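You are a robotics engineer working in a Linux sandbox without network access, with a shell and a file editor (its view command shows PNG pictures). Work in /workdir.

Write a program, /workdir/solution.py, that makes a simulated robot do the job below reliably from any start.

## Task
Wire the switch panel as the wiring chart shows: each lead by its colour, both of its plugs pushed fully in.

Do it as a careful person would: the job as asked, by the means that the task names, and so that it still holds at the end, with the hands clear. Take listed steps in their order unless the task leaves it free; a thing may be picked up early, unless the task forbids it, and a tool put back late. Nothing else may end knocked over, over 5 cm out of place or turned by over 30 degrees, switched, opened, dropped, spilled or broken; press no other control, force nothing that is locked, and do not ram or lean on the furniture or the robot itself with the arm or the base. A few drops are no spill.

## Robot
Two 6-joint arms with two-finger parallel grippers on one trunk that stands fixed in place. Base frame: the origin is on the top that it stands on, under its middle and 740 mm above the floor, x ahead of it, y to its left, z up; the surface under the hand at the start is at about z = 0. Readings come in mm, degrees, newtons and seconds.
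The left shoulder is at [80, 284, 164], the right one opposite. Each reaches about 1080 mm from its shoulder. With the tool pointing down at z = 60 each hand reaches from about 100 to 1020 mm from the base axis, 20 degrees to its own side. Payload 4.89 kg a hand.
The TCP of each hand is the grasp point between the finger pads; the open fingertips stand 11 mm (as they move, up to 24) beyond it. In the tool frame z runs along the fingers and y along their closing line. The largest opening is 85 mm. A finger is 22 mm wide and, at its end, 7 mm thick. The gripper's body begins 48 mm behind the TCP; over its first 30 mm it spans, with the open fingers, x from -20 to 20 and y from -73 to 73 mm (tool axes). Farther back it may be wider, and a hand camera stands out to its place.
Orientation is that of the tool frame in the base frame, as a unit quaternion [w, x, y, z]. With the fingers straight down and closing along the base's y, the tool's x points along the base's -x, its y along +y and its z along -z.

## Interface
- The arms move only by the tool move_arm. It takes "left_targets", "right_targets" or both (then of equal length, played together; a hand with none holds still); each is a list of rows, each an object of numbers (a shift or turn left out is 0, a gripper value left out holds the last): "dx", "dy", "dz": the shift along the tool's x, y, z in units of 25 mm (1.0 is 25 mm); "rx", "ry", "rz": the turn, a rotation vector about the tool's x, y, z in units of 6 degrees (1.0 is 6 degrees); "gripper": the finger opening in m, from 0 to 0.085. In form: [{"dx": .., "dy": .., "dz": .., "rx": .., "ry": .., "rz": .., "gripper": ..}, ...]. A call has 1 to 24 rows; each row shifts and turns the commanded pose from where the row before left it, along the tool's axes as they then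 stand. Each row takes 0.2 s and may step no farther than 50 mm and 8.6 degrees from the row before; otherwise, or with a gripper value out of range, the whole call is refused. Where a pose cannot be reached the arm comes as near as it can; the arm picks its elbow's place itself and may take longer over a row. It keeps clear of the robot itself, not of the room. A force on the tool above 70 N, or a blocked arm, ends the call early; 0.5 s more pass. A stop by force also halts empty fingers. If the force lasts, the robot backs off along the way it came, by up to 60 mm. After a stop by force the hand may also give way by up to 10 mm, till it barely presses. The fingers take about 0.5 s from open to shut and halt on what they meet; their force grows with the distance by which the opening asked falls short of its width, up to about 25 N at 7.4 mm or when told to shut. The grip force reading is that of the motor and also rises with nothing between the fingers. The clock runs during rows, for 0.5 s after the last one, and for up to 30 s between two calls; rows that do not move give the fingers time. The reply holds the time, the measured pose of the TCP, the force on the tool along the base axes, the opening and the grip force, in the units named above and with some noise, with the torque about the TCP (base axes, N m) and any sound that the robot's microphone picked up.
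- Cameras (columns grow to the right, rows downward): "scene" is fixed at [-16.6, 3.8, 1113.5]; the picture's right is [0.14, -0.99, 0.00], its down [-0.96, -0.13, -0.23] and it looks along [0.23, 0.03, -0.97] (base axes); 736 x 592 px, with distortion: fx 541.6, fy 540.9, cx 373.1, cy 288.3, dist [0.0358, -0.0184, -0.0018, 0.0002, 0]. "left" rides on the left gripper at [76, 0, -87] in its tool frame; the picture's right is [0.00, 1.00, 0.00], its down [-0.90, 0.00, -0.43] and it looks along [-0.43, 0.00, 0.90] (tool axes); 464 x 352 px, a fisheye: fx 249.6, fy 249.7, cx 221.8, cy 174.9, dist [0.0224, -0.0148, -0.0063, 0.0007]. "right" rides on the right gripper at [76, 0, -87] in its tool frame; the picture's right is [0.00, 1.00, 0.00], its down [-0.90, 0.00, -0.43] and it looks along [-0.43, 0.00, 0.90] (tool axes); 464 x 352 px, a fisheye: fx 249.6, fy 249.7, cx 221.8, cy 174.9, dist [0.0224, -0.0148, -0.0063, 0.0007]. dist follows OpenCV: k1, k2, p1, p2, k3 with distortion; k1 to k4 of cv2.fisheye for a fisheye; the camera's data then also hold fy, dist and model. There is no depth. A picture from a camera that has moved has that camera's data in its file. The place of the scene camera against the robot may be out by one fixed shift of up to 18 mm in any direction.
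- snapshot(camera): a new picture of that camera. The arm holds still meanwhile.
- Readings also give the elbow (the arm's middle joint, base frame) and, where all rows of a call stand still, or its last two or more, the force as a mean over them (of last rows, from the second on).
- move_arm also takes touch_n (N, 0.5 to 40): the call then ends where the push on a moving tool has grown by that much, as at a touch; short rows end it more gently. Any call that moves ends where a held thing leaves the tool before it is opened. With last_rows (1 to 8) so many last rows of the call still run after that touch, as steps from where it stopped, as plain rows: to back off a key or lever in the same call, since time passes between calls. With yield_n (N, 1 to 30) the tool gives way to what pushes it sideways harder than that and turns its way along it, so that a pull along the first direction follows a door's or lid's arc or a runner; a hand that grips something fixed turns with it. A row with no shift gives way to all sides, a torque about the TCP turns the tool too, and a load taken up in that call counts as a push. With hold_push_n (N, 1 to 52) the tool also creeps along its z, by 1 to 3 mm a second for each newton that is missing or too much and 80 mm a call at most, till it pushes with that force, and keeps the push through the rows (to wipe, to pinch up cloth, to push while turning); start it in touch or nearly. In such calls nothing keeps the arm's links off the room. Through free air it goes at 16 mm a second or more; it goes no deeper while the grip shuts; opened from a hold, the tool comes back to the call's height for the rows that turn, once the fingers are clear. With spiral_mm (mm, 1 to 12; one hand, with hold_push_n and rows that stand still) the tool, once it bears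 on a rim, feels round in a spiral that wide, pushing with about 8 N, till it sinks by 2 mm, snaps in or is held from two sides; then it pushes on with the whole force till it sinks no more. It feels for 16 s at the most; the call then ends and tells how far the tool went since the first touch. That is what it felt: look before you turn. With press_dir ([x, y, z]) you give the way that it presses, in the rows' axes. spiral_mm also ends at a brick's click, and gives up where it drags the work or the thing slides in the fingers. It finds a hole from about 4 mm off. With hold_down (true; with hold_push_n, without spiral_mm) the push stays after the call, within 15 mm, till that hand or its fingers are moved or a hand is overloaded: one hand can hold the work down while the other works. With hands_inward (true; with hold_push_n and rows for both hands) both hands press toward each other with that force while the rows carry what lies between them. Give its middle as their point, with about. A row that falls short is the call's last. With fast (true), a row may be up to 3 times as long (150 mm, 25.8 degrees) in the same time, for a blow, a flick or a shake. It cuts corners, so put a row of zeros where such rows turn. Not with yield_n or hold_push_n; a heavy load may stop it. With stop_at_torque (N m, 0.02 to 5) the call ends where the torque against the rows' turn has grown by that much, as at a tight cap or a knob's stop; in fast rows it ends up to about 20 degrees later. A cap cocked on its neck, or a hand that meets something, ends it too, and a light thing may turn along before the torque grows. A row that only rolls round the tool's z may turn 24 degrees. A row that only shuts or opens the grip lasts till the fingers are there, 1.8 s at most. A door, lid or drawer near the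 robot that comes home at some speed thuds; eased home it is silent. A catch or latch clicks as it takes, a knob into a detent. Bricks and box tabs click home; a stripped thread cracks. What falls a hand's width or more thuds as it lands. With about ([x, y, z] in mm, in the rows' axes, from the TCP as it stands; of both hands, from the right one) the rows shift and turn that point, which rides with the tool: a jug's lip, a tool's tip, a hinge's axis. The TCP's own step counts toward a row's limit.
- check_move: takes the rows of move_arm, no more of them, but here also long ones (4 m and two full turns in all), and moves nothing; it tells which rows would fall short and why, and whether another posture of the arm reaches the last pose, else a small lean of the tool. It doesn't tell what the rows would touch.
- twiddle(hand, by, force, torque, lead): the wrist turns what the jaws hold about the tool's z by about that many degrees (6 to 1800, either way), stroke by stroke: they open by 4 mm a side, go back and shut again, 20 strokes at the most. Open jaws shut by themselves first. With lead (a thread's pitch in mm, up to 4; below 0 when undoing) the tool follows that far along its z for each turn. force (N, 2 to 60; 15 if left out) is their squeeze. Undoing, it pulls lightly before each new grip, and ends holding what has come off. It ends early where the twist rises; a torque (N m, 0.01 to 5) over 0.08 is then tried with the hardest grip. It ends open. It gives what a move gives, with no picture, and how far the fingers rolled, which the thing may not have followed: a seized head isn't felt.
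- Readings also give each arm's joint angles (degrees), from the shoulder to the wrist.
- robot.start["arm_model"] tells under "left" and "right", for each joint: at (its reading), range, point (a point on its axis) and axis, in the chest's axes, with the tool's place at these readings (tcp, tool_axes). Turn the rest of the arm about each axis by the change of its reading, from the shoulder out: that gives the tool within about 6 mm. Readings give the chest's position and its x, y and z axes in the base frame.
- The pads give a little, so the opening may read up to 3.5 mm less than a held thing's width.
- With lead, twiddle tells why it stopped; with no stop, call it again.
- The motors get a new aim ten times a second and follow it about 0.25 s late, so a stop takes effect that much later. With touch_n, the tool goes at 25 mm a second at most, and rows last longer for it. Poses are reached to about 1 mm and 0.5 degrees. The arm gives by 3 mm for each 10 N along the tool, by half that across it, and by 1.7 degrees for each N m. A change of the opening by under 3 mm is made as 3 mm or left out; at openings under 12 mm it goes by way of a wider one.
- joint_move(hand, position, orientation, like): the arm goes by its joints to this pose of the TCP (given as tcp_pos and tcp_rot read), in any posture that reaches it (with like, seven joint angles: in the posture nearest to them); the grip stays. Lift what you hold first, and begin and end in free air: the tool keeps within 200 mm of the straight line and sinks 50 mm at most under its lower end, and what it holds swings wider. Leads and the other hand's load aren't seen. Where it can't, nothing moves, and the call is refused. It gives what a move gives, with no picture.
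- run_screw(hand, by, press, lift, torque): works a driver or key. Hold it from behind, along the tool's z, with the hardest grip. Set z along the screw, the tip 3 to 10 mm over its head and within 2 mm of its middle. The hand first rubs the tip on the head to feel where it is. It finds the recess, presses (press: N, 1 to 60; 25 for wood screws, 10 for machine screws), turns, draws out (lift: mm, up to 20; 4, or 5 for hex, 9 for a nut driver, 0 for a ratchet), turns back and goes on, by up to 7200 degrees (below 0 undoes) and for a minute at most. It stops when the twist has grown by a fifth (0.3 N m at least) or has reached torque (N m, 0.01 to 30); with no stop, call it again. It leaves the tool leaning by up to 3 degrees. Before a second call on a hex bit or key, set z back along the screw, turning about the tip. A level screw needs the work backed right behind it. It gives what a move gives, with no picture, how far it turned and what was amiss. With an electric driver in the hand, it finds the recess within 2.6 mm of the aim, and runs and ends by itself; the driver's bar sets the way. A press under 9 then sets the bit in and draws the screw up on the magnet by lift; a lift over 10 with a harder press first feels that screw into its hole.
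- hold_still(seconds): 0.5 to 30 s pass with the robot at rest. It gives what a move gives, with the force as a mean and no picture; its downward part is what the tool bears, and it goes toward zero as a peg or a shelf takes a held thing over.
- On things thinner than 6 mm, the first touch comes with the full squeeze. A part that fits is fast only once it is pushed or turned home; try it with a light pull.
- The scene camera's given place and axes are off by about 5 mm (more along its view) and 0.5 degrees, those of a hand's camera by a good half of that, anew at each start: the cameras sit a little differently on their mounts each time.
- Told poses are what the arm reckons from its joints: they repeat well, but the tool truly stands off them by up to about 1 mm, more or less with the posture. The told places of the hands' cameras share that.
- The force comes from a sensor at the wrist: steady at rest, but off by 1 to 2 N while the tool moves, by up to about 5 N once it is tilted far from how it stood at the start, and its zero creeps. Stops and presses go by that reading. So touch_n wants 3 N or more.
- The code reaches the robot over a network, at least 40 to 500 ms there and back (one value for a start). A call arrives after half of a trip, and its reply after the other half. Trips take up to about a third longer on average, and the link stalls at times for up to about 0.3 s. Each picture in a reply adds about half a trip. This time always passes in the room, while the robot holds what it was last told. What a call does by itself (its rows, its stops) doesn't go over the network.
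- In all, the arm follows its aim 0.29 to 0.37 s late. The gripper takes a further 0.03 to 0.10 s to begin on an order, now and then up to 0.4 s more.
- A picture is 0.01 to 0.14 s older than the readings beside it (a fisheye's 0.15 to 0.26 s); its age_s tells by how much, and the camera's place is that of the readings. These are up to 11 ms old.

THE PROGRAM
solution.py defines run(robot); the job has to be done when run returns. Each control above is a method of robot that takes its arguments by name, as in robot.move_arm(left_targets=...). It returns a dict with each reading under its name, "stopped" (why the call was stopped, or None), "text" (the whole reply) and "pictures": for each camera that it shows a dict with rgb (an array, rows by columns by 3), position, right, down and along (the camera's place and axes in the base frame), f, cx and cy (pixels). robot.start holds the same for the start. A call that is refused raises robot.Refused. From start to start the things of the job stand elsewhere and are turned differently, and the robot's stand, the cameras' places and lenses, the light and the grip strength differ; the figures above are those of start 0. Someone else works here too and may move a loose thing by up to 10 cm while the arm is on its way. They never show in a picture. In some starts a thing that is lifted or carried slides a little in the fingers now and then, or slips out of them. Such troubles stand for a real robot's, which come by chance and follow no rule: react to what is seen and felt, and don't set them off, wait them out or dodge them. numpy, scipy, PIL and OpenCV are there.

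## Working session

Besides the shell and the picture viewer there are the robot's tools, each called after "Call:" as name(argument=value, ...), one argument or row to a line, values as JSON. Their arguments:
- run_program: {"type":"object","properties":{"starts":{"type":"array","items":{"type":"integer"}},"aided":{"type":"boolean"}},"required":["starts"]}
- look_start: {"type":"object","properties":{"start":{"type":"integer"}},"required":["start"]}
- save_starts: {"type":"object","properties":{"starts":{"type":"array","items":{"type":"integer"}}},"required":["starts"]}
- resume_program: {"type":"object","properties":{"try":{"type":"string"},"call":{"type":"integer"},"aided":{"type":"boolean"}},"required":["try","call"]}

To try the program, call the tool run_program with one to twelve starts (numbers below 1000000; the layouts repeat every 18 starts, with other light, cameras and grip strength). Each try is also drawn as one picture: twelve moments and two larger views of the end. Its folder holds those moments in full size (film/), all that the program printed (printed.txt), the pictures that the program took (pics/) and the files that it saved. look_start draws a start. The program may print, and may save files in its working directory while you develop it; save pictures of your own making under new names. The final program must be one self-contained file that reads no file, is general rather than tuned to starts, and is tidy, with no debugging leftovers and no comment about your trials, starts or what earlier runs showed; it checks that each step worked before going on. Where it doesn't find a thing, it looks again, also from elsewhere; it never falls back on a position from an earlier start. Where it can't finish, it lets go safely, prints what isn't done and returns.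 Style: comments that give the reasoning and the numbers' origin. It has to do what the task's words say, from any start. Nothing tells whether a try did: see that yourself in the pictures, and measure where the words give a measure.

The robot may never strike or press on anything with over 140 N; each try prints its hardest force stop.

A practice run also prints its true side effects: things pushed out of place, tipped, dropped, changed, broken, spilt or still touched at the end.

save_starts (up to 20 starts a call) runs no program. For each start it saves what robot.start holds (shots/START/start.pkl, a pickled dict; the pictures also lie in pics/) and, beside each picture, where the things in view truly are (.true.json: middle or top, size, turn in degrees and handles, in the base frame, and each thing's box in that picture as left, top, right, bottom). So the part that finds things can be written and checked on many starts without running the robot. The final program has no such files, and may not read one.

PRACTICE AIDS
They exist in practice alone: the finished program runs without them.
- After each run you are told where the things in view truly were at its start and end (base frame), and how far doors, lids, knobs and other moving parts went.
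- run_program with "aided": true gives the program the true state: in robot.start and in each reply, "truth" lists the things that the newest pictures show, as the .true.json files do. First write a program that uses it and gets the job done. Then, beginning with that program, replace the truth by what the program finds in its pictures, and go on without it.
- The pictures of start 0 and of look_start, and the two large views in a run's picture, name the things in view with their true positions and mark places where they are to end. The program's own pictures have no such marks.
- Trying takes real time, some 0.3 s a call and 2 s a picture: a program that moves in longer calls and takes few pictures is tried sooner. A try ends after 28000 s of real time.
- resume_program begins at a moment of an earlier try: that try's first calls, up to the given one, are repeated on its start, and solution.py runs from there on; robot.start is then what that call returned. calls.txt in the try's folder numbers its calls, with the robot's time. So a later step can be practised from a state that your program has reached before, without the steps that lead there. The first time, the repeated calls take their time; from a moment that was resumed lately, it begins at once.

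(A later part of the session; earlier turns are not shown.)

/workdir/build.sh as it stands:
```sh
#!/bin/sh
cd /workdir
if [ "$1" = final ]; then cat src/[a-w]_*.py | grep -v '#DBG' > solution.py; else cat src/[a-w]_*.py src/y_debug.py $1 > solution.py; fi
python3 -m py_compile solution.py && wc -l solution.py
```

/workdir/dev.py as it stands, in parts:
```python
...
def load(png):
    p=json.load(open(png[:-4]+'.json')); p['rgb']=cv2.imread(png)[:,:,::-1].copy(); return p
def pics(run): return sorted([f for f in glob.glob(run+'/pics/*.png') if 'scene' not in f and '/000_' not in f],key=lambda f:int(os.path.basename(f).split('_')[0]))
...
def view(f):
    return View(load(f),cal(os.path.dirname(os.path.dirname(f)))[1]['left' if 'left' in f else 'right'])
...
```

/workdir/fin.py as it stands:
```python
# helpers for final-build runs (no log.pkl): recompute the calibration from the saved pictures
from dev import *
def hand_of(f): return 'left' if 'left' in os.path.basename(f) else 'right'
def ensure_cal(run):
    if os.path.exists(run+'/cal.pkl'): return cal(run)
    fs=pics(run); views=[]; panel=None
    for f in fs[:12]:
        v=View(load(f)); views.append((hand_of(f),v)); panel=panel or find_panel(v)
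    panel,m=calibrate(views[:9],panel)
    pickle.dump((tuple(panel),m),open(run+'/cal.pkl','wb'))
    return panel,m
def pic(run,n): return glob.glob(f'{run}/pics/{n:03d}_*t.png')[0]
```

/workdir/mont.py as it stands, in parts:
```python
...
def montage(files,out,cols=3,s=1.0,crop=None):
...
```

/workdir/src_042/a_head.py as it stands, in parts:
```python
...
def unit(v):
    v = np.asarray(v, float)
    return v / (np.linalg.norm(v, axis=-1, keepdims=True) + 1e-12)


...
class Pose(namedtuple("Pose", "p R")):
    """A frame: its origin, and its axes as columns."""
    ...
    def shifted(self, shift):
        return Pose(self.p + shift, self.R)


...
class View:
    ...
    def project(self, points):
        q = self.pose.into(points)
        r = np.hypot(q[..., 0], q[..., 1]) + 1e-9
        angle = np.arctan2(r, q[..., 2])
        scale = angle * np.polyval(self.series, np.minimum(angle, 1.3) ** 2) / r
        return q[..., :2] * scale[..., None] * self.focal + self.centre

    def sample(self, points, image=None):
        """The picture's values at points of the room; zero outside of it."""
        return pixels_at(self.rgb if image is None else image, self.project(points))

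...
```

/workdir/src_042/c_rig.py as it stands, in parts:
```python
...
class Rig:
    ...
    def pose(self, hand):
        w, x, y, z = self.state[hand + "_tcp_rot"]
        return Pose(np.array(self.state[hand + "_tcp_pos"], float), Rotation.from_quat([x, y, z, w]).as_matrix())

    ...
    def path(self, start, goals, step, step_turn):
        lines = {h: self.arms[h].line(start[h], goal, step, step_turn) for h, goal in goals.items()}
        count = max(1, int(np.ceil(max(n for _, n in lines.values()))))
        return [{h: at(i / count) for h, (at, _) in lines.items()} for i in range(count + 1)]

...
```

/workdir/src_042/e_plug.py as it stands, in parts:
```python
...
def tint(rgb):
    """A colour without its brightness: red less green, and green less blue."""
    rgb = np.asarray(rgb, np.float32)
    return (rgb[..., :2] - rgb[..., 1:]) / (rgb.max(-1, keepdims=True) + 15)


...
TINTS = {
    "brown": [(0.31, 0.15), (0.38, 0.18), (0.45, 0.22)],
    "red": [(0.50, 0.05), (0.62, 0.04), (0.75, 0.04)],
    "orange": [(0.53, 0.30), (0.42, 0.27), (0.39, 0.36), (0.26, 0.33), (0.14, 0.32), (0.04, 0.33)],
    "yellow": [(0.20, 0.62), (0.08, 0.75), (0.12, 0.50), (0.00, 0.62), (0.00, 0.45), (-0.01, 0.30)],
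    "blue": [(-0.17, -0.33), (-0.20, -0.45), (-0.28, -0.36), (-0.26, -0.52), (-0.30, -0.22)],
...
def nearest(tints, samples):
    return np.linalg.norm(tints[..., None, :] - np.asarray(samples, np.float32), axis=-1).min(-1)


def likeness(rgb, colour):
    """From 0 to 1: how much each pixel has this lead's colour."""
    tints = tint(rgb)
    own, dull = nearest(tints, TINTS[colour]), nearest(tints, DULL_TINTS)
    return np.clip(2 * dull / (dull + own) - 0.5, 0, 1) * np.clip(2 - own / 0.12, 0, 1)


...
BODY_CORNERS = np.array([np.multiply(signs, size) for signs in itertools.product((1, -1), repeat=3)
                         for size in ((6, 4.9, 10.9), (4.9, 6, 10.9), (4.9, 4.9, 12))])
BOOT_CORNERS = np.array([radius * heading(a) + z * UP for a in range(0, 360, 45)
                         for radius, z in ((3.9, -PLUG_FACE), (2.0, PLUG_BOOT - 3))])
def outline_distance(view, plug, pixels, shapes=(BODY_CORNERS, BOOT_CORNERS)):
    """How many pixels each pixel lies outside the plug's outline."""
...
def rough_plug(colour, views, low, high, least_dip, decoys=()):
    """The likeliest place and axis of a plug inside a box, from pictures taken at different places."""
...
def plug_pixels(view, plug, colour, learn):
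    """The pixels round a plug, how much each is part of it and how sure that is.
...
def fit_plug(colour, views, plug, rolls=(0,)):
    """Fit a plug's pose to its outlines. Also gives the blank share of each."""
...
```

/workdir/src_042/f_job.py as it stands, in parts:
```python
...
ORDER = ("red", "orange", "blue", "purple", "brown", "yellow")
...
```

View /workdir/v/a.png

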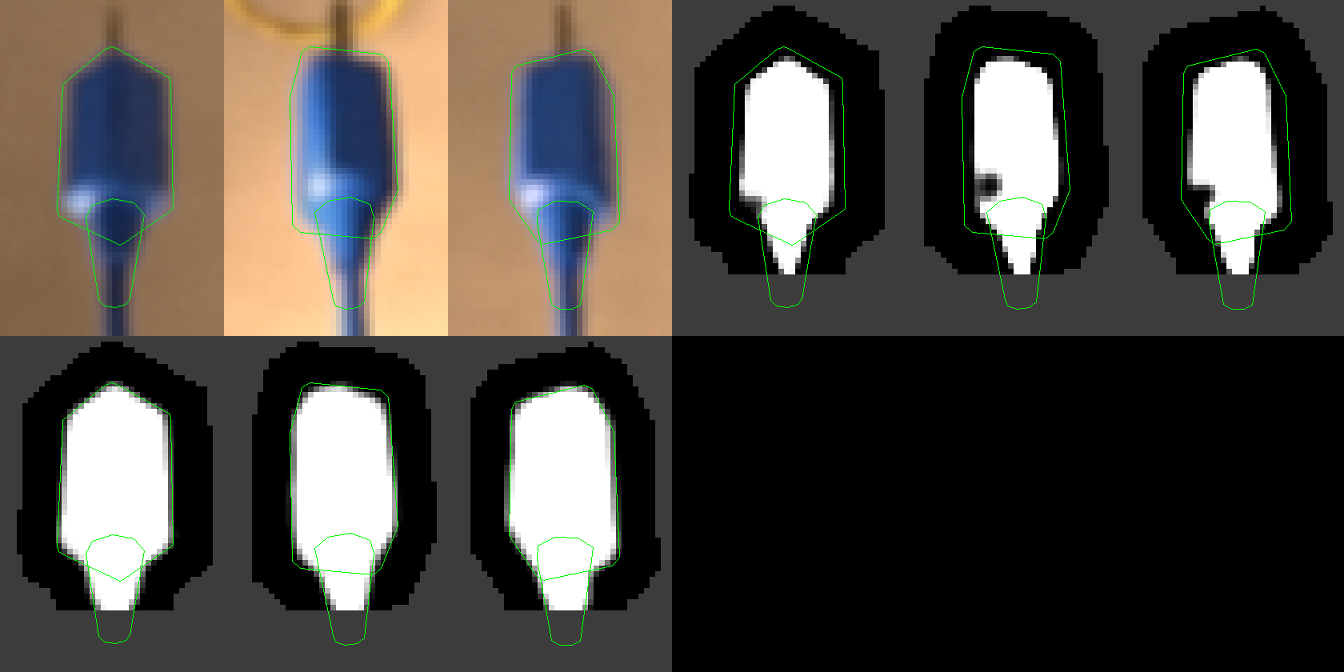

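```bash
cd /workdir && nproc && cat > t40.py <<'EOF'
# all hanging triples (+ close-ups) of whole runs: blank share with and without a rim, still and with a view shifted
from fin import *
from multiprocessing import Pool
cv2.setNumThreads(1)
RIMS=(0,1,1.5,2)
def shares(v,plug,c):
    px,m,w=plug_pixels(v,plug,c,False); o=outline_distance(v,plug,px); b=w*(1-m)>0.6
    return [b[o<-r].mean() for r in RIMS]
def job(run):
    out=[]
    try: ensure_cal(run)
    except Exception as e: return out
    fs=pics(run); J=[json.load(open(f[:-4]+'.json')) for f in fs]
    aim=[np.array(j['position'])+190*np.array(j['along']) for j in J]; i=0
    while i<len(fs)-2:
        if len({hand_of(f) for f in fs[i:i+3]})==1 and np.ptp(aim[i:i+3],axis=0).max()<8 and abs(aim[i][2]-140)<5:
            vs=[view(f) for f in fs[i:i+3]]; st=np.mean(aim[i:i+3],0)
            best=None
            for c in ORDER:
                p=rough_plug(c,vs,st-45,st+45,24)
                if p:
                    s=np.mean([likeness(v.sample(p.out(np.array([[0,0,z] for z in range(-8,9,2)]))),c).mean() for v in vs])
                    s-=0.5*np.mean([nearest(tint(v.sample(p.out(np.array([[0,0,z] for z in range(-8,9,2)])))),TINTS[c]).mean() for v in vs])
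                    if best is None or s>best[0]: best=(s,c,p)
            if best:
                _,c,p=best
                try:
                    p,_=fit_plug(c,vs,p,(0,30,60)); rec=dict(run=run,n=os.path.basename(fs[i]),c=c,fs=fs[i:i+3],p=tuple(p),still=np.array([shares(v,p,c) for v in vs]))
                    for d in (3,6,10):
                        ws=[view(f) for f in fs[i:i+3]]; ws[2].pose=ws[2].pose.shifted(d*ws[2].pose.R[:,0])
                        q=rough_plug(c,ws,st-45,st+45,24)
                        if q: q,_=fit_plug(c,ws,q,(0,30,60)); rec[d]=np.array([shares(v,q,c) for v in ws])
                    near=[k for k in (i+3,i+4) if k<len(fs) and hand_of(fs[k])==hand_of(fs[i]) and np.linalg.norm(np.array(J[k]['position'])-p.p)<176 and np.linalg.norm(aim[k]-st)>8]
                    rec['close']=[]
                    for k in near:
                        vs.append(view(fs[k])); p0=p; p,_=fit_plug(c,vs,p); e=dict(still=np.array([shares(v,p,c) for v in vs]))
                        for d in (2,4):
                            w=view(fs[k]); w.pose=w.pose.shifted(d*w.pose.R[:,0]); q,_=fit_plug(c,vs[:-1]+[w],p0); e[d]=np.array([shares(v,q,c) for v in vs[:-1]+[w]])
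                        rec['close'].append(e)
                    out.append(rec)
                except Trouble: pass
            i+=3
        else: i+=1
    return out
if __name__=='__main__':
    runs=sorted(sum([glob.glob(f'runs/{n:03d}_*') for n in (32,37,42)],[]))
    with Pool(os.cpu_count()) as P: R=sum(P.map(job,runs,1),[])
    pickle.dump(R,open('hang.pkl','wb')); print(len(R))
EOF
time OMP_NUM_THREADS=1 OPENBLAS_NUM_THREADS=1 python3 t40.py
```

```text
2
Still running in the background as job /tmp/bash_jobs.1000/437db325fd97 (pid 11044).
```

```bash
cd /workdir; J=/tmp/bash_jobs.1000/437db325fd97; for i in $(seq 1 56); do [ -f $J/rc ] && break; sleep 10; done; cat $J/rc $J/stdout $J/stderr; ls runs/0{37,42}_*/cal.pkl | wc -l
```

```text
0
2
412

real	16m37.048s
user	31m55.070s
sys	0m25.300s
20
```

```bash
cd /workdir; python3 - <<'EOF'
import pickle,numpy as np
np.set_printoptions(precision=2,suppress=True,linewidth=170)
R=pickle.load(open('hang.pkl','rb'))
for ri,rim in enumerate((0,1,1.5,2)):
    print('RIM',rim)
    for c in ("red","orange","blue","purple","brown","yellow"):
        r=[x for x in R if x['c']==c]
        print('  %-7s'%c,len(r),'still',np.percentile([x['still'][:,ri].mean() for x in r],(5,50,95,100)),*[ (d,np.percentile([x[d][:,ri].mean() for x in r if d in x],(5,50,95)),sum(d not in x for x in r)) for d in (3,6,10)])
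    for k in (0,1):
        f=lambda a:a[-1,ri]-np.median(a[:,ri])
        E=[x['close'][k] for x in R if len(x['close'])>k]
        print('  close',k,len(E),'still',np.percentile([f(e['still']) for e in E],(0,5,50,95,98,100)),*[(d,np.percentile([f(e[d]) for e in E],(0,5,50,95))) for d in (2,4)])
print([(x['run'][5:],x['n'],x['c'],x['still'].mean(0).round(2)) for x in sorted(R,key=lambda x:-x['still'][:,2].mean())[:8]])
EOF
```

```text
RIM 0
  red     71 still [0.04 0.07 0.11 0.19] (3, array([0.1 , 0.13, 0.17]), 0) (6, array([0.18, 0.23, 0.27]), 0) (10, array([0.27, 0.32, 0.39]), 0)
  orange  64 still [0.02 0.06 0.1  0.18] (3, array([0.08, 0.13, 0.16]), 0) (6, array([0.16, 0.23, 0.29]), 0) (10, array([0.26, 0.32, 0.36]), 0)
  blue    84 still [0.06 0.16 0.32 0.38] (3, array([0.09, 0.19, 0.34]), 0) (6, array([0.13, 0.3 , 0.41]), 0) (10, array([0.21, 0.37, 0.5 ]), 0)
  purple  66 still [0.03 0.06 0.14 0.18] (3, array([0.09, 0.12, 0.19]), 0) (6, array([0.17, 0.23, 0.3 ]), 0) (10, array([0.27, 0.32, 0.38]), 0)
  brown   63 still [0.05 0.12 0.18 0.26] (3, array([0.09, 0.16, 0.22]), 0) (6, array([0.14, 0.26, 0.33]), 0) (10, array([0.2 , 0.34, 0.43]), 0)
  yellow  64 still [0.01 0.03 0.11 0.17] (3, array([0.06, 0.09, 0.17]), 0) (6, array([0.11, 0.19, 0.26]), 0) (10, array([0.18, 0.29, 0.36]), 0)
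  close 0 392 still [-0.05 -0.03 -0.    0.02  0.03  0.71] (2, array([-0.05, -0.  ,  0.05,  0.11])) (4, array([-0.06,  0.03,  0.28,  0.34]))
  close 1 392 still [-0.06 -0.01  0.02  0.09  0.27  0.94] (2, array([-0.01,  0.02,  0.09,  0.17])) (4, array([-0.03,  0.15,  0.31,  0.38]))
RIM 1
  red     71 still [0.   0.01 0.04 0.1 ] (3, array([0.04, 0.08, 0.11]), 0) (6, array([0.13, 0.18, 0.21]), 0) (10, array([0.23, 0.29, 0.35]), 0)
  orange  64 still [0.   0.01 0.04 0.1 ] (3, array([0.04, 0.08, 0.11]), 0) (6, array([0.14, 0.18, 0.23]), 0) (10, array([0.25, 0.29, 0.34]), 0)
  blue    84 still [0.01 0.04 0.2  0.26] (3, array([0.05, 0.12, 0.25]), 0) (6, array([0.12, 0.23, 0.33]), 0) (10, array([0.19, 0.35, 0.46]), 0)
  purple  66 still [0.   0.   0.03 0.08] (3, array([0.05, 0.08, 0.11]), 0) (6, array([0.14, 0.19, 0.23]), 0) (10, array([0.25, 0.29, 0.36]), 0)
  brown   63 still [0.   0.02 0.06 0.13] (3, array([0.06, 0.1 , 0.16]), 0) (6, array([0.11, 0.19, 0.26]), 0) (10, array([0.17, 0.29, 0.39]), 0)
  yellow  64 still [0.   0.   0.02 0.07] (3, array([0.03, 0.06, 0.1 ]), 0) (6, array([0.07, 0.16, 0.21]), 0) (10, array([0.17, 0.27, 0.33]), 0)
  close 0 392 still [-0.03 -0.01  0.    0.01  0.02  0.82] (2, array([-0.03,  0.  ,  0.06,  0.13])) (4, array([-0.05,  0.05,  0.32,  0.39]))
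  close 1 392 still [-0.02 -0.    0.02  0.1   0.3   0.99] (2, array([0.  , 0.05, 0.12, 0.19])) (4, array([-0.01,  0.19,  0.37,  0.44]))
RIM 1.5
  red     71 still [0.   0.   0.04 0.08] (3, array([0.03, 0.06, 0.09]), 0) (6, array([0.12, 0.17, 0.2 ]), 0) (10, array([0.23, 0.28, 0.34]), 0)
  orange  64 still [0.   0.   0.03 0.07] (3, array([0.03, 0.06, 0.09]), 0) (6, array([0.14, 0.17, 0.2 ]), 0) (10, array([0.25, 0.29, 0.33]), 0)
  blue    84 still [0.   0.01 0.14 0.19] (3, array([0.04, 0.1 , 0.21]), 0) (6, array([0.11, 0.2 , 0.29]), 0) (10, array([0.19, 0.34, 0.44]), 0)
  purple  66 still [0.   0.   0.   0.04] (3, array([0.03, 0.06, 0.1 ]), 0) (6, array([0.12, 0.17, 0.22]), 0) (10, array([0.25, 0.29, 0.35]), 0)
  brown   63 still [0.   0.01 0.03 0.06] (3, array([0.04, 0.08, 0.13]), 0) (6, array([0.1 , 0.17, 0.24]), 0) (10, array([0.17, 0.28, 0.38]), 0)
  yellow  64 still [0.   0.   0.01 0.04] (3, array([0.02, 0.05, 0.08]), 0) (6, array([0.06, 0.15, 0.19]), 0) (10, array([0.17, 0.26, 0.32]), 0)
  close 0 392 still [-0.04 -0.01  0.    0.01  0.02  0.88] (2, array([-0.03,  0.  ,  0.04,  0.13])) (4, array([-0.05,  0.05,  0.32,  0.4 ]))
  close 1 392 still [-0.03 -0.    0.01  0.09  0.34  1.  ] (2, array([0.  , 0.05, 0.11, 0.19])) (4, array([0.  , 0.19, 0.37, 0.45]))
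RIM 2
  red     71 still [0.   0.   0.03 0.07] (3, array([0.02, 0.05, 0.08]), 0) (6, array([0.11, 0.16, 0.18]), 0) (10, array([0.22, 0.29, 0.33]), 0)
  orange  64 still [0.   0.   0.03 0.06] (3, array([0.02, 0.05, 0.08]), 0) (6, array([0.13, 0.16, 0.19]), 0) (10, array([0.24, 0.29, 0.33]), 0)
  blue    84 still [0.   0.   0.09 0.13] (3, array([0.02, 0.08, 0.16]), 0) (6, array([0.1 , 0.18, 0.26]), 0) (10, array([0.18, 0.33, 0.41]), 0)
  purple  66 still [0.   0.   0.   0.01] (3, array([0.02, 0.05, 0.08]), 0) (6, array([0.1 , 0.16, 0.2 ]), 0) (10, array([0.25, 0.28, 0.34]), 0)
  brown   63 still [0.   0.   0.02 0.04] (3, array([0.03, 0.06, 0.11]), 0) (6, array([0.09, 0.16, 0.22]), 0) (10, array([0.16, 0.28, 0.36]), 0)
  yellow  64 still [0.   0.   0.01 0.02] (3, array([0.01, 0.03, 0.06]), 0) (6, array([0.05, 0.14, 0.18]), 0) (10, array([0.17, 0.26, 0.32]), 0)
  close 0 392 still [-0.03 -0.01  0.    0.01  0.02  0.95] (2, array([-0.03, -0.  ,  0.02,  0.12])) (4, array([-0.05,  0.04,  0.31,  0.41]))
  close 1 392 still [-0.04 -0.01  0.01  0.08  0.35  1.  ] (2, array([-0.02,  0.03,  0.1 ,  0.19])) (4, array([0.  , 0.2 , 0.36, 0.46]))
[('042_start290699', '879_right.png', 'blue', array([0.38, 0.26, 0.19, 0.13])), ('042_start290699', '946_right.png', 'blue', array([0.36, 0.24, 0.18, 0.11])), ('042_start290699', '956_right.png', 'blue', array([0.35, 0.23, 0.16, 0.09])), ('042_start290699', '939_right.png', 'blue', array([0.32, 0.21, 0.15, 0.1 ])), ('042_start290699', '388_right.png', 'blue', array([0.31, 0.2 , 0.14, 0.08])), ('042_start290699', '872_right.png', 'blue', array([0.32, 0.2 , 0.14, 0.08])), ('042_start290699', '964_right.png', 'blue', array([0.3 , 0.2 , 0.14, 0.08])), ('042_start290699', '281_right.png', 'blue', array([0.31, 0.19, 0.13, 0.07]))]
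```

```bash
cd /workdir; python3 -c "
from fin import *
run='runs/042_start290699'
ims=[cv2.imread(pic(run,n)) for n in (767,774,776,794,796,872,580,582,599)]
montage(ims,'v/a.png',3,0.9)"; sed -n 640,730p runs/042_start290699/calls.txt | awk '{printf "%s:%s:%s ",$1,$2,substr($4,1,4)}'; ls runs/042_start290699/film
```

```text
640:1348.8:move 641:1349.9:move 642:1351.6:move 643:1352.9:move 644:1356.5:move 645:1362.1:move 646:1363.4:move 647:1364.6:move 648:1367.2:hold 649:1369.9:move 650:1370.0:snap 651:1374.0:move 652:1374.1:snap 653:1376.9:move 654:1377.1:snap 655:1384.2:hold 656:1387.3:move 657:1387.4:snap 658:1391.2:move 659:1391.3:snap 660:1394.1:move 661:1394.2:snap 662:1396.3:hold 663:1398.6:move 664:1399.5:move 665:1402.2:hold 666:1403.7:move 667:1403.8:snap 668:1407.6:move 669:1407.7:snap 670:1410.3:move 671:1410.4:snap 672:1417.5:hold 673:1422.3:move 674:1422.4:snap 675:1426.2:move 676:1426.3:snap 677:1429.0:move 678:1429.2:snap 679:1431.3:hold 680:1434.5:move 681:1438.5:move 682:1441.4:move 683:1445.4:move 684:1447.5:move 685:1448.8:move 686:1450.8:move 687:1452.5:move 688:1457.3:move 689:1457.4:snap 690:1460.4:move 691:1465.9:move 692:1466.0:snap 693:1468.8:move 694:1470.9:move 695:1472.1:move 696:1473.8:move 697:1475.1:move 698:1478.5:move 699:1484.0:move 700:1488.2:move 701:1489.1:move 702:1491.8:hold 703:1494.9:move 704:1495.0:snap 705:1498.8:move 706:1498.9:snap 707:1501.7:move 708:1501.8:snap 709:1503.6:move 710:1505.5:move 711:1505.6:snap 712:1507.9:move 713:1508.0:snap 714:1509.3:move 715:1510.7:move 716:1514.0:move 717:1516.3:move 718:1517.5:move 719:1519.6:hold 720:1521.7:move 721:1522.8:move 722:1525.5:hold 723:1528.6:move 724:1528.7:snap 725:1532.5:move 726:1532.6:snap 727:1535.4:move 728:1535.5:snap 729:1537.3:move 730:1539.8:move 00_0s.png
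01_60s.png
02_110s.png
03_202s.png
04_322s.png
05_491s.png
06_715s.png
07_884s.png
08_1093s.png
09_1418s.png
10_1756s.png
11_2079s.png
```

View /workdir/v/a.png

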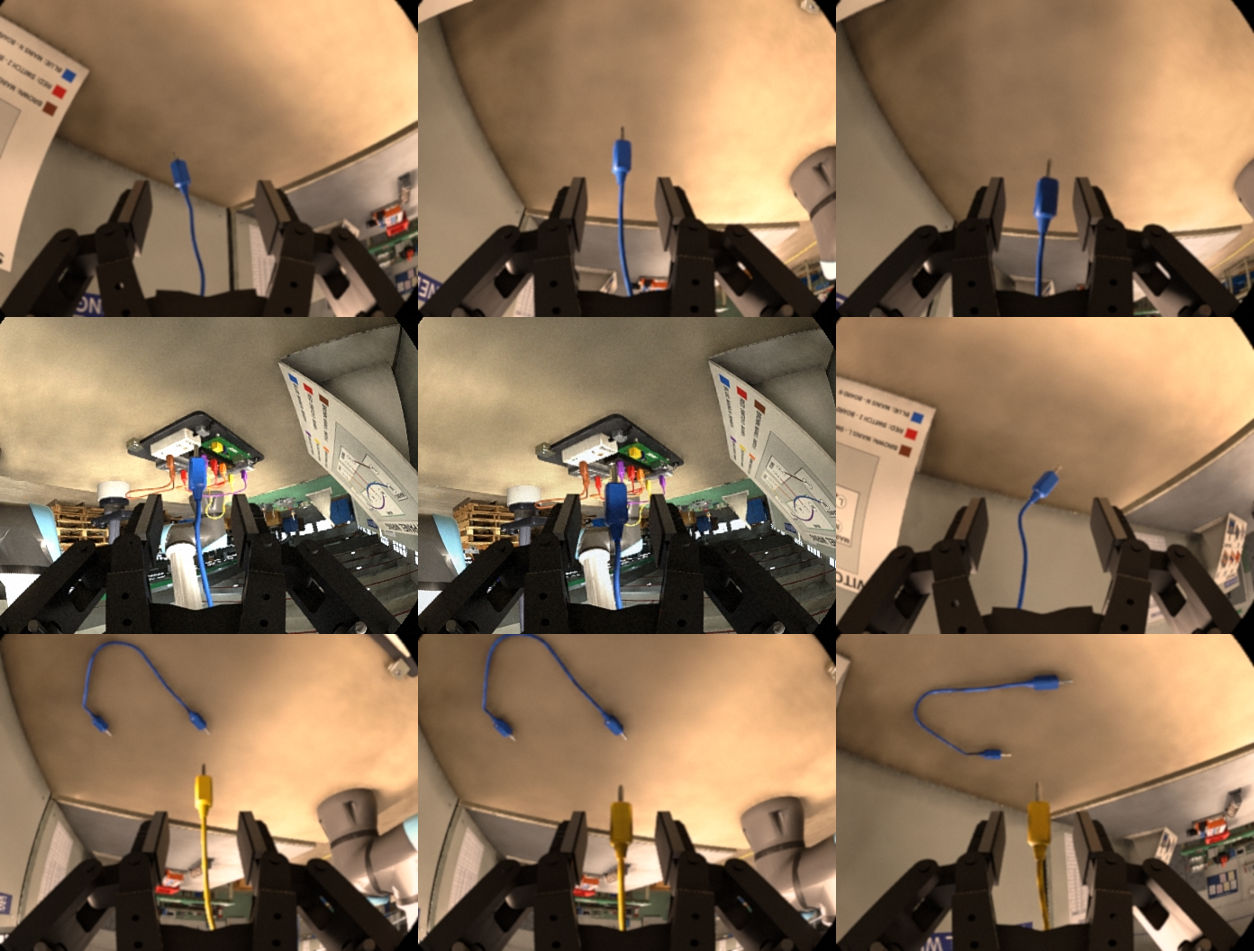

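```bash
cd /workdir; ./build.sh; cat src/y_debug.py; cat e.sh f.sh; cat res.py
```

```text
1641 solution.py


import pickle
np.set_printoptions(precision=1, suppress=True, linewidth=200)
LAST = {}
def fmt(a):
    if isinstance(a, (float, np.floating)): return '%.2f' % a
    if isinstance(a, np.ndarray): return '[' + ' '.join(('%.2f' if abs(a).max() <= 1.0 else '%.1f') % v for v in a.ravel()) + ']' if a.size else '[]'
    if isinstance(a, (list, tuple)): return '(' + ' '.join(fmt(v) for v in a) + ')'
    return str(a)
def note(*a): print('#%d' % LAST.get('n', 0), ' '.join(fmt(v) for v in a))
def keep(name, what): pickle.dump(what, open(name + '.pkl', 'wb'))
def truth(rig, colour, plug):
    t = [x for x in (LAST.get('truth') or []) if x['name'] == colour + ' plug']
    if not t: return ''
    x = min(t, key=lambda x: np.linalg.norm(np.array(x['centre']) - plug.p))
    return 'TRUE d=%s tilt %s yaw %s' % (fmt(np.array(x['centre']) - plug.out(UP)), x.get('tilt'), x.get('yaw'))
class Spy:
    def __init__(self, robot): self._r = robot
    def __getattr__(self, name):
        f = getattr(self._r, name)
        if name in ('start', 'Refused'): return f
        def call(**k):
            r = f(**k); LAST['n'] = LAST.get('n', 0) + 1
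            if r.get('truth'): LAST['truth'] = r['truth']['things'] if isinstance(r['truth'], dict) else r['truth']
            if name == 'snapshot':
                p = dict(r['pictures'][k['camera']]); p['rgb'] = cv2.imencode('.png', p['rgb'])[1]
                LOG.append((LAST['n'], k['camera'], p, {a: b for a, b in (LAST.get('state') or {}).items() if a not in ('pictures', 'text')}, LAST.get('truth')))
            else:
                LAST['state'] = r
                if r.get('stopped'): note('      STOP', r['stopped'][:110])
                for l in r['text'].splitlines():
                    if 'heard' in l and 'snap' not in l or 'out of reach' in l: note('      ' + l[:200])
            return r
        return call
LOG = []
MARKS = {}
def marked(name):
    f = getattr(Wirer, name)
    def g(self, *a, **k):
        with np.printoptions(precision=6, threshold=10**6):
            MARKS.setdefault((LAST.get('n', 0), name), (repr(({k: v for k, v in vars(self).items() if k not in ('rig', 'random') and 'View' not in repr(v)},
                {k: v for k, v in vars(self.rig).items() if k not in ('robot', 'state', 'arms')}, a, self.rig.robot.start.get('arm_model'))), {a: b for a, b in self.rig.state.items() if a != 'pictures'}))
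        return f(self, *a, **k)
    setattr(Wirer, name, g)
for name in ('wire', 'pick', 'hang', 'catch', 'hand_over', 'plan_carry', 'plug_in', 'let_go', 'mend'):
    if hasattr(Wirer, name): marked(name)
_run = run
def run(robot):
    try: _run(Spy(robot))
    except Exception:
        import traceback; print(traceback.format_exc()[-900:])
    keep('log', LOG); keep('marks', MARKS)
    print('end at', LAST['state'].get('time_s'), '\n' + ' ' * 3000)
#!/bin/bash
# events only
for r in runs/$(printf %03d $1)_start${2:-*}; do echo "== $r  spirals $(grep -c ' spiral' $r/printed.txt)"; grep -E 'lead: |plug in |picture: |early|clearing|putting|out of reach|regrip|fallen|heard|in False|inspect|Error|Not done|wired|survey' $r/printed.txt | sed -E 's/; the commanded.*//; s/the force on the tool changed by as much as was asked/TOUCH/; s/stopped in row/row/; s/ +/ /g' | sed -E '/inspect/ s/\([A-Z-]+ [A-Z0-9]+ ([-0-9.inf]+)\)/\1/g' | cut -c1-130 | uniq -c | sed -E 's/^ +1 //; s/^ +//'; done
f () { W=${W:-135} ./p.sh $1 $2 | awk -v a=$3 -v b=$4 '/^#/{n=substr($1,2)+0} n>=a&&n<=b' | grep -v "${X:-STOP\|press}" | sed -E 's/the force on the tool.*/TOUCH/; s/ +/ /g'; }
# res.py run:start call < code  : build a solution.py that resumes there (W, rig, args are given)
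import sys,pickle,os,textwrap
r,s=sys.argv[1].split(':'); run=f'runs/{int(r):03d}_start{s}'; M=pickle.load(open(run+'/marks.pkl','rb')); n=int(sys.argv[2])
key=max([k for k in M if k[0]<=n],key=lambda k:k[0]); print('mark',key)
open('/tmp/res_tail.py','w').write(f'''

from numpy import array, float64, float32
def _run(robot):
    w, r, args, model = {M[key][0]}
    robot.start['arm_model'] = model
    LAST['n'] = {n}; LAST['state'] = robot.start
    W = Wirer(robot); vars(W).update(w); rig = W.rig; vars(rig).update(r)
'''+textwrap.indent(sys.stdin.read(),'    '))
os.system('./build.sh /tmp/res_tail.py')
```

Call:
resume_program(
  try="042_start290699",
  call=1,
  aided=true,
)

```text
start 290699: the program ran to its end; ended at 1205 s after 621 calls; force stops 0; side effects: none; picture: runs/043_start290699/film.png
truly, at the start (base frame, mm): brown lead middle [238.0, 278.0, 3.0]; brown plug middle [177.0, 221.0, 6.0], turned -128.0 degrees; brown plug middle [212.0, 195.0, 6.0], turned -132.0 degrees; red lead middle [93.0, -225.0, 3.0]; red plug middle [74.0, -141.0, 6.0], turned -92.0 degrees; red plug middle [118.0, -143.0, 6.0], turned -90.0 degrees; blue lead middle [301.0, 328.0, 3.0]; blue plug middle [270.0, 248.0, 6.0], turned -93.0 degrees; blue plug middle [314.0, 243.0, 6.0], turned -99.0 degrees; orange lead middle [302.0, -374.0, 3.0]; orange plug middle [306.0, -288.0, 6.0], turned -113.0 degrees; orange plug middle [348.0, -302.0, 6.0], turned -110.0 degrees; yellow lead middle [405.0, 321.0, 3.0]; yellow plug middle [418.0, 236.0, 6.0], turned -67.0 degrees; yellow plug middle [458.0, 254.0, 6.0], turned -72.0 degrees; purple lead middle [407.0, -358.0, 3.0]
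truly, at the end (base frame, mm): brown lead middle [252.0, 85.0, 87.0]; brown plug middle [263.0, 31.0, 41.0], turned -139.0 degrees; brown plug middle [303.0, 82.0, 41.0], turned 71.0 degrees; red lead middle [311.0, 29.0, 69.0]; red plug middle [341.0, -11.0, 41.0], turned 178.0 degrees; red plug middle [263.0, -7.0, 41.0], turned -30.0 degrees; blue lead middle [354.0, -6.0, 62.0]; blue plug middle [341.0, 82.0, 41.0], turned 75.0 degrees; blue plug middle [341.0, -87.0, 41.0], turned 29.0 degrees; orange lead middle [293.0, -16.0, 78.0]; orange plug middle [341.0, -49.0, 41.0], turned -176.0 degrees; orange plug middle [263.0, -67.0, 41.0], turned 6.0 degrees; yellow lead middle [264.0, -143.0, 108.0]; yellow plug middle [313.0, -144.0, 41.0], turned -64.0 degrees; yellow plug middle [263.0, -105.0, 41.0], turned 161.0 degrees; purple lead middle [315.0, -57.0, 71.0]
```

```bash
cd /workdir; sed -n 730,812p runs/042_start290699/calls.txt | awk '{printf "%s:%.1f:%s ",$1,$2-p,substr($4,1,4); p=$2}'; echo; ./e.sh 43
```

```text
730:1539.8:move 731:0.2:snap 732:2.2:move 733:0.0:snap 734:1.4:move 735:1.1:move 736:3.8:move 737:3.6:move 738:2.1:move 739:2.1:move 740:2.2:move 741:1.5:move 742:1.9:move 743:4.6:move 744:2.3:move 745:4.5:move 746:4.5:move 747:1.4:move 748:1.3:move 749:1.5:move 750:2.0:move 751:16.9:move 752:4.6:move 753:2.3:move 754:4.5:move 755:2.4:move 756:4.5:move 757:4.7:move 758:4.5:move 759:4.5:move 760:1.4:move 761:1.3:move 762:2.4:move 763:1.7:move 764:1.3:move 765:2.2:move 766:2.7:move 767:1.5:move 768:1.9:move 769:17.0:move 770:4.5:move 771:2.3:move 772:4.5:move 773:2.4:move 774:4.5:move 775:4.5:move 776:4.6:move 777:4.5:move 778:1.3:move 779:1.4:move 780:2.3:move 781:1.6:move 782:1.3:move 783:2.1:move 784:1.6:move 785:1.5:move 786:1.9:move 787:4.6:move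 788:2.3:move 789:4.5:move 790:2.4:move 791:4.5:move 792:4.5:move 793:1.4:move 794:1.3:move 795:1.6:hold 796:1.8:move 797:1.7:move 798:4.4:move 799:2.3:move 800:1.2:move 801:2.1:hold 802:2.1:move 803:1.1:move 804:2.7:hold 805:3.7:move 806:0.1:snap 807:3.8:move 808:0.1:snap 809:2.8:move 810:0.2:snap 811:7.0:hold 812:2.2:move 
== runs/043_start290699  spirals 1
2 blue lead: no plug was seen to hang still
purple lead: a plug slipped out of the fingers
yellow lead: the plug was not caught by its faces
#603 inspect (3.50 -0.75 -1.50 inf 3.00 -1.50 -0.75 2.50 2.50 2.50 2.00 2.00)
#608 regrip CUT-OUT 1 11.90
All six leads are wired.
```

```bash
cd /workdir; cat > solution.py <<'EOF'
def run(robot):
    print({k: robot.start[k] for k in robot.start if 'tcp' in k or 'ft_force' in k or 'width' in k}, robot.start['stopped'])
    print([l for l in robot.start['text'].splitlines() if not l.startswith(('left', 'right', 'chest'))])
    for cam in ('right', 'left', 'scene'):
        r = robot.snapshot(camera=cam)
    t = r['truth']['things'] if isinstance(r['truth'], dict) else r['truth']
    print([x for x in t if x['name'] == 'blue plug'])
EOF
```

```text
(no output)
```

Call:
resume_program(
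  try="042_start290699",
  call=751,
  aided=true,
)

```text
start 290699: the program ran to its end; ended at 1601 s after 3 calls; force stops 0; side effects: sp blue a is still touched; sp blue b is still touched; sp purple lead is still touched; picture: runs/044_start290699/film.png
truly, at the start (base frame, mm): brown lead middle [238.0, 278.0, 3.0]; brown plug middle [177.0, 221.0, 6.0], turned -128.0 degrees; brown plug middle [212.0, 195.0, 6.0], turned -132.0 degrees; red lead middle [93.0, -225.0, 3.0]; red plug middle [74.0, -141.0, 6.0], turned -92.0 degrees; red plug middle [118.0, -143.0, 6.0], turned -90.0 degrees; blue lead middle [301.0, 328.0, 3.0]; blue plug middle [270.0, 248.0, 6.0], turned -93.0 degrees; blue plug middle [314.0, 243.0, 6.0], turned -99.0 degrees; orange lead middle [302.0, -374.0, 3.0]; orange plug middle [306.0, -288.0, 6.0], turned -113.0 degrees; orange plug middle [348.0, -302.0, 6.0], turned -110.0 degrees; yellow lead middle [405.0, 321.0, 3.0]; yellow plug middle [418.0, 236.0, 6.0], turned -67.0 degrees; yellow plug middle [458.0, 254.0, 6.0], turned -72.0 degrees; purple lead middle [407.0, -358.0, 3.0]
truly, at the end (base frame, mm): brown lead middle [252.0, 85.0, 87.0]; brown plug middle [263.0, 31.0, 41.0], turned -139.0 degrees; brown plug middle [303.0, 82.0, 41.0], turned 72.0 degrees; red lead middle [295.0, -54.0, 69.0]; red plug middle [263.0, -7.0, 41.0], turned -32.0 degrees; red plug middle [341.0, -11.0, 41.0], turned 179.0 degrees; blue lead middle [348.0, 4.0, 115.0]; blue plug middle [327.0, -78.0, 55.0], turned -45.0 degrees; blue plug middle [341.0, 82.0, 41.0], turned 0.0 degrees; orange lead middle [290.0, -17.0, 80.0]; orange plug middle [341.0, -49.0, 41.0], turned -175.0 degrees; orange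 plug middle [263.0, -67.0, 41.0], turned 5.0 degrees; yellow lead middle [260.0, -144.0, 102.0]; yellow plug middle [313.0, -144.0, 41.0], turned -64.0 degrees; yellow plug middle [263.0, -105.0, 41.0], turned 162.0 degrees; purple lead middle [313.0, -57.0, 79.0]
{'left_tcp_pos': [341.0, 90.3, 62.4], 'left_tcp_rot': [0.228, 0.669, 0.671, -0.225], 'left_ft_force': [0.8, -1.0, 0.1], 'left_gripper_width': 11.9, 'right_tcp_pos': [341.4, -92.3, 73.3], 'right_tcp_rot': [-0.12, 0.877, -0.362, -0.294], 'right_ft_force': [2.3, -2.0, 4.1], 'right_gripper_width': 11.9} None
['time_s: 1600.9', 'the right tool went since the first touch: [-5.8, 0.4, 0.3]']
[{'name': 'blue plug', 'centre': [327.0, -78.0, 55.0], 'size': [12.0, 12.0, 46.0], 'yaw': -45.0, 'tilt': 3, 'foot_top_z': [32.0, 78.0]}, {'name': 'blue plug', 'centre': [341.0, 82.0, 41.0], 'size': [12.0, 12.0, 46.0], 'yaw': 0.0, 'tilt': 0, 'foot_top_z': [18.0, 64.0]}]
```

```bash
cd /workdir; ./build.sh final; cat > t41.py <<'EOF'
# how far the last close-up puts the plug from the fit of the earlier views, along the level way that the hand would push it
from fin import *
from multiprocessing import Pool
cv2.setNumThreads(1)
def slide(view,plug,colour,way,span):
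    shift=0.0
    for learn in (False,True):
        pixels,member,weight=plug_pixels(view,plug.shifted(way*shift),colour,learn)
        outlines=np.tanh([outline_distance(view,plug.shifted(way*z),pixels) for z in span])
        shift=span[np.argmin(outlines@(weight*(member-0.5)))]
    return shift
def sh(v,plug,c):
    px,m,w=plug_pixels(v,plug,c,False); o=outline_distance(v,plug,px); return (w*(1-m)>0.6)[o<-2].mean()
def job(x):
    if len(x['close'])<2: return None
    fs=pics(x['run']); i=fs.index(x['fs'][0]); vs=[view(f) for f in fs[i:i+5]]; c=x['c']
    p,_=fit_plug(c,vs[:4],Pose(*x['p']))
    way=unit((p.p-vs[4].pose.p)*(1,1,0))
    span=np.arange(-8,20.1,0.25)
    return dict(run=x['run'],n=x['n'],c=c,p=tuple(p),s3=slide(vs[3],p,c,way,span),s=slide(vs[4],p,c,way,span),dip=np.degrees(np.arcsin(unit(vs[4].pose.p-p.p)[2])),b=x['close'][1]['still'][-1]-np.median(x['close'][1]['still'],0),
                sens=[sh(vs[4],p.shifted(-way*d),c) for d in (0,3,5,8,12)])
if __name__=='__main__':
    R=pickle.load(open('hang.pkl','rb'))
    with Pool(2) as P: Q=[q for q in P.map(job,R,4) if q]
    pickle.dump(Q,open('nudge.pkl','wb'))
    print(np.percentile([q['s'] for q in Q],(0,2,10,50,90,95,98,100)),np.percentile([q['s3'] for q in Q],(0,2,10,50,90,95,98,100)),np.percentile([q['dip'] for q in Q],(0,10,50,90,100)))
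    print(np.percentile([q['sens'] for q in Q],(10,50,90),axis=0))
    for q in sorted(Q,key=lambda q:-q['b'][3])[:32]: print(q['run'][5:],q['n'],q['c'],q['s3'],q['s'],round(q['dip']),q['b'])
EOF
time OMP_NUM_THREADS=1 OPENBLAS_NUM_THREADS=1 python3 t41.py
```

```text
1558 solution.py
[-8.   -1.   -0.5   0.25  1.75  3.36 11.34 20.  ] [-6.5  -1.   -0.25  0.25  1.    1.    1.75 20.  ] [-10.04  17.65  22.57  25.06  69.91]
[[0.   0.01 0.04 0.09 0.16]
 [0.01 0.03 0.06 0.11 0.19]
 [0.03 0.07 0.1  0.16 0.25]]
037_start800003 077_right.png red 0.0 20.0 62 [0.93 0.99 1.   1.  ]
042_start133139 078_right.png red 0.0 20.0 61 [0.94 0.99 1.   1.  ]
037_start5601 415_left.png brown -4.75 20.0 70 [0.91 0.97 0.98 0.97]
042_start290699 377_right.png blue 20.0 20.0 41 [0.68 0.79 0.84 0.92]
032_start47 233_left.png red 0.5 20.0 40 [0.81 0.85 0.86 0.87]
042_start290699 230_right.png blue 20.0 20.0 40 [0.62 0.72 0.79 0.83]
032_start42 147_left.png orange -0.25 -8.0 25 [0.48 0.53 0.53 0.54]
042_start290699 767_right.png blue 0.0 11.75 34 [0.19 0.29 0.34 0.35]
032_start47 215_left.png red 0.75 11.25 37 [0.32 0.36 0.36 0.35]
042_start31304 294_left.png purple 0.5 4.25 21 [0.23 0.27 0.26 0.24]
037_start558135 453_right.png yellow 0.0 -8.0 27 [0.26 0.27 0.26 0.24]
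037_start800003 450_right.png brown 0.75 2.25 21 [0.14 0.21 0.21 0.2 ]
032_start47 173_right.png red 0.0 8.25 36 [0.16 0.19 0.2  0.19]
032_start38 319_left.png purple -0.25 4.0 21 [0.18 0.21 0.19 0.16]
042_start290699 572_right.png yellow 0.75 0.25 23 [0.14 0.19 0.18 0.15]
032_start38 420_right.png purple -0.25 6.75 22 [0.14 0.17 0.16 0.15]
037_start5601 376_right.png brown 1.75 9.25 19 [0.15 0.16 0.13 0.12]
037_start5601 394_right.png brown 0.5 3.5 17 [0.05 0.12 0.12 0.11]
042_start290699 590_right.png yellow 0.75 4.5 15 [0.11 0.14 0.13 0.09]
037_start800003 284_right.png blue -6.5 20.0 22 [0.09 0.09 0.09 0.09]
032_start38 359_right.png purple 0.25 -0.5 20 [0.13 0.12 0.09 0.08]
032_start38 232_right.png blue 0.25 0.0 23 [0.02 0.05 0.07 0.06]
032_start51 076_right.png red 0.0 0.25 21 [0.02 0.06 0.06 0.05]
037_start162246 077_right.png red -1.0 -0.5 21 [0.04 0.05 0.05 0.05]
042_start166399 226_right.png blue 0.5 0.0 22 [0.04 0.07 0.07 0.05]
042_start326246 374_right.png brown 1.5 2.0 23 [-0.01  0.02  0.05  0.05]
042_start290699 628_right.png yellow 0.25 2.25 15 [0.06 0.06 0.06 0.04]
037_start800003 467_right.png brown 1.0 0.75 15 [0.01 0.04 0.04 0.04]
037_start13996 334_right.png brown 1.25 1.0 23 [-0.02  0.    0.02  0.04]
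042_start155556 324_right.png purple 0.25 0.5 21 [0.1  0.07 0.06 0.04]
032_start45 419_right.png brown 1.0 0.75 21 [0.01 0.04 0.04 0.03]
032_start43 450_left.png brown 2.75 1.5 21 [0.   0.04 0.04 0.03]
real	1m17.871s
user	2m31.348s
sys	0m1.416s
```

```bash
cd /workdir; python3 - <<'EOF'
from fin import *
Q=pickle.load(open('nudge.pkl','rb'))
S=[q for q in Q if q['b'][3]<0.1 and abs(q['s'])>2.4]
for q in S: print(q['run'][5:],q['n'],q['c'],q['s3'],q['s'],round(q['dip']),q['b'])
ims=[]
for run,n in (('037_start800003',284),('032_start38',359),('042_start290699',572),('042_start290699',590),('037_start800003',450),('042_start31304',294),('037_start558135',453),('037_start5601',394),('032_start38',319),('032_start42',147)):
    q=[q for q in Q if q['run']=='runs/'+run and q['n'].startswith('%03d'%n)][0]
    fs=pics(q['run']); i=fs.index(pic(q['run'],n)); p=Pose(*q['p'])
    for f in fs[i+3:i+5]:
        v=view(f); u=v.project(p.p).round().astype(int); S=2
        c=cv2.resize(cv2.getRectSubPix(v.rgb,(70,130),(float(u[0]),float(u[1]+20)))[:,:,::-1],None,fx=S,fy=S)
        for C in (BODY_CORNERS,BOOT_CORNERS):
            h=((v.project(p.out(C))-(u+(0,20)-(34.5,64.5))+0.5)*S).astype(np.int32); cv2.polylines(c,[cv2.convexHull(h)],True,(0,255,0),1)
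        cv2.putText(c,str(n),(3,14),0,.5,(0,255,255),1); ims.append(c)
montage(ims,'v/a.png',10,1.0)
EOF
```

```text
032_start38 398_left.png purple -1.25 4.0 10 [-0.01  0.    0.01  0.01]
032_start42 078_right.png red 0.0 3.0 7 [0.03 0.02 0.01 0.01]
032_start47 304_left.png red -1.25 -2.5 -7 [ 0.    0.   -0.   -0.01]
032_start50 261_left.png blue 0.25 3.25 12 [0.04 0.03 0.01 0.01]
037_start13996 355_left.png brown 1.75 2.5 20 [0.01 0.02 0.02 0.02]
037_start5601 473_left.png brown 8.0 6.0 -9 [0.03 0.04 0.03 0.02]
037_start800003 144_right.png red 1.75 3.0 12 [0.01 0.01 0.01 0.01]
037_start800003 284_right.png blue -6.5 20.0 22 [0.09 0.09 0.09 0.09]
042_start290699 590_right.png yellow 0.75 4.5 15 [0.11 0.14 0.13 0.09]
042_start290699 787_left.png blue 1.25 5.5 9 [0.04 0.02 0.01 0.  ]
042_start756100 080_right.png red 0.5 5.25 -5 [0.02 0.03 0.03 0.02]
042_start876569 389_left.png brown 0.5 2.5 15 [0.04 0.03 0.01 0.02]
```

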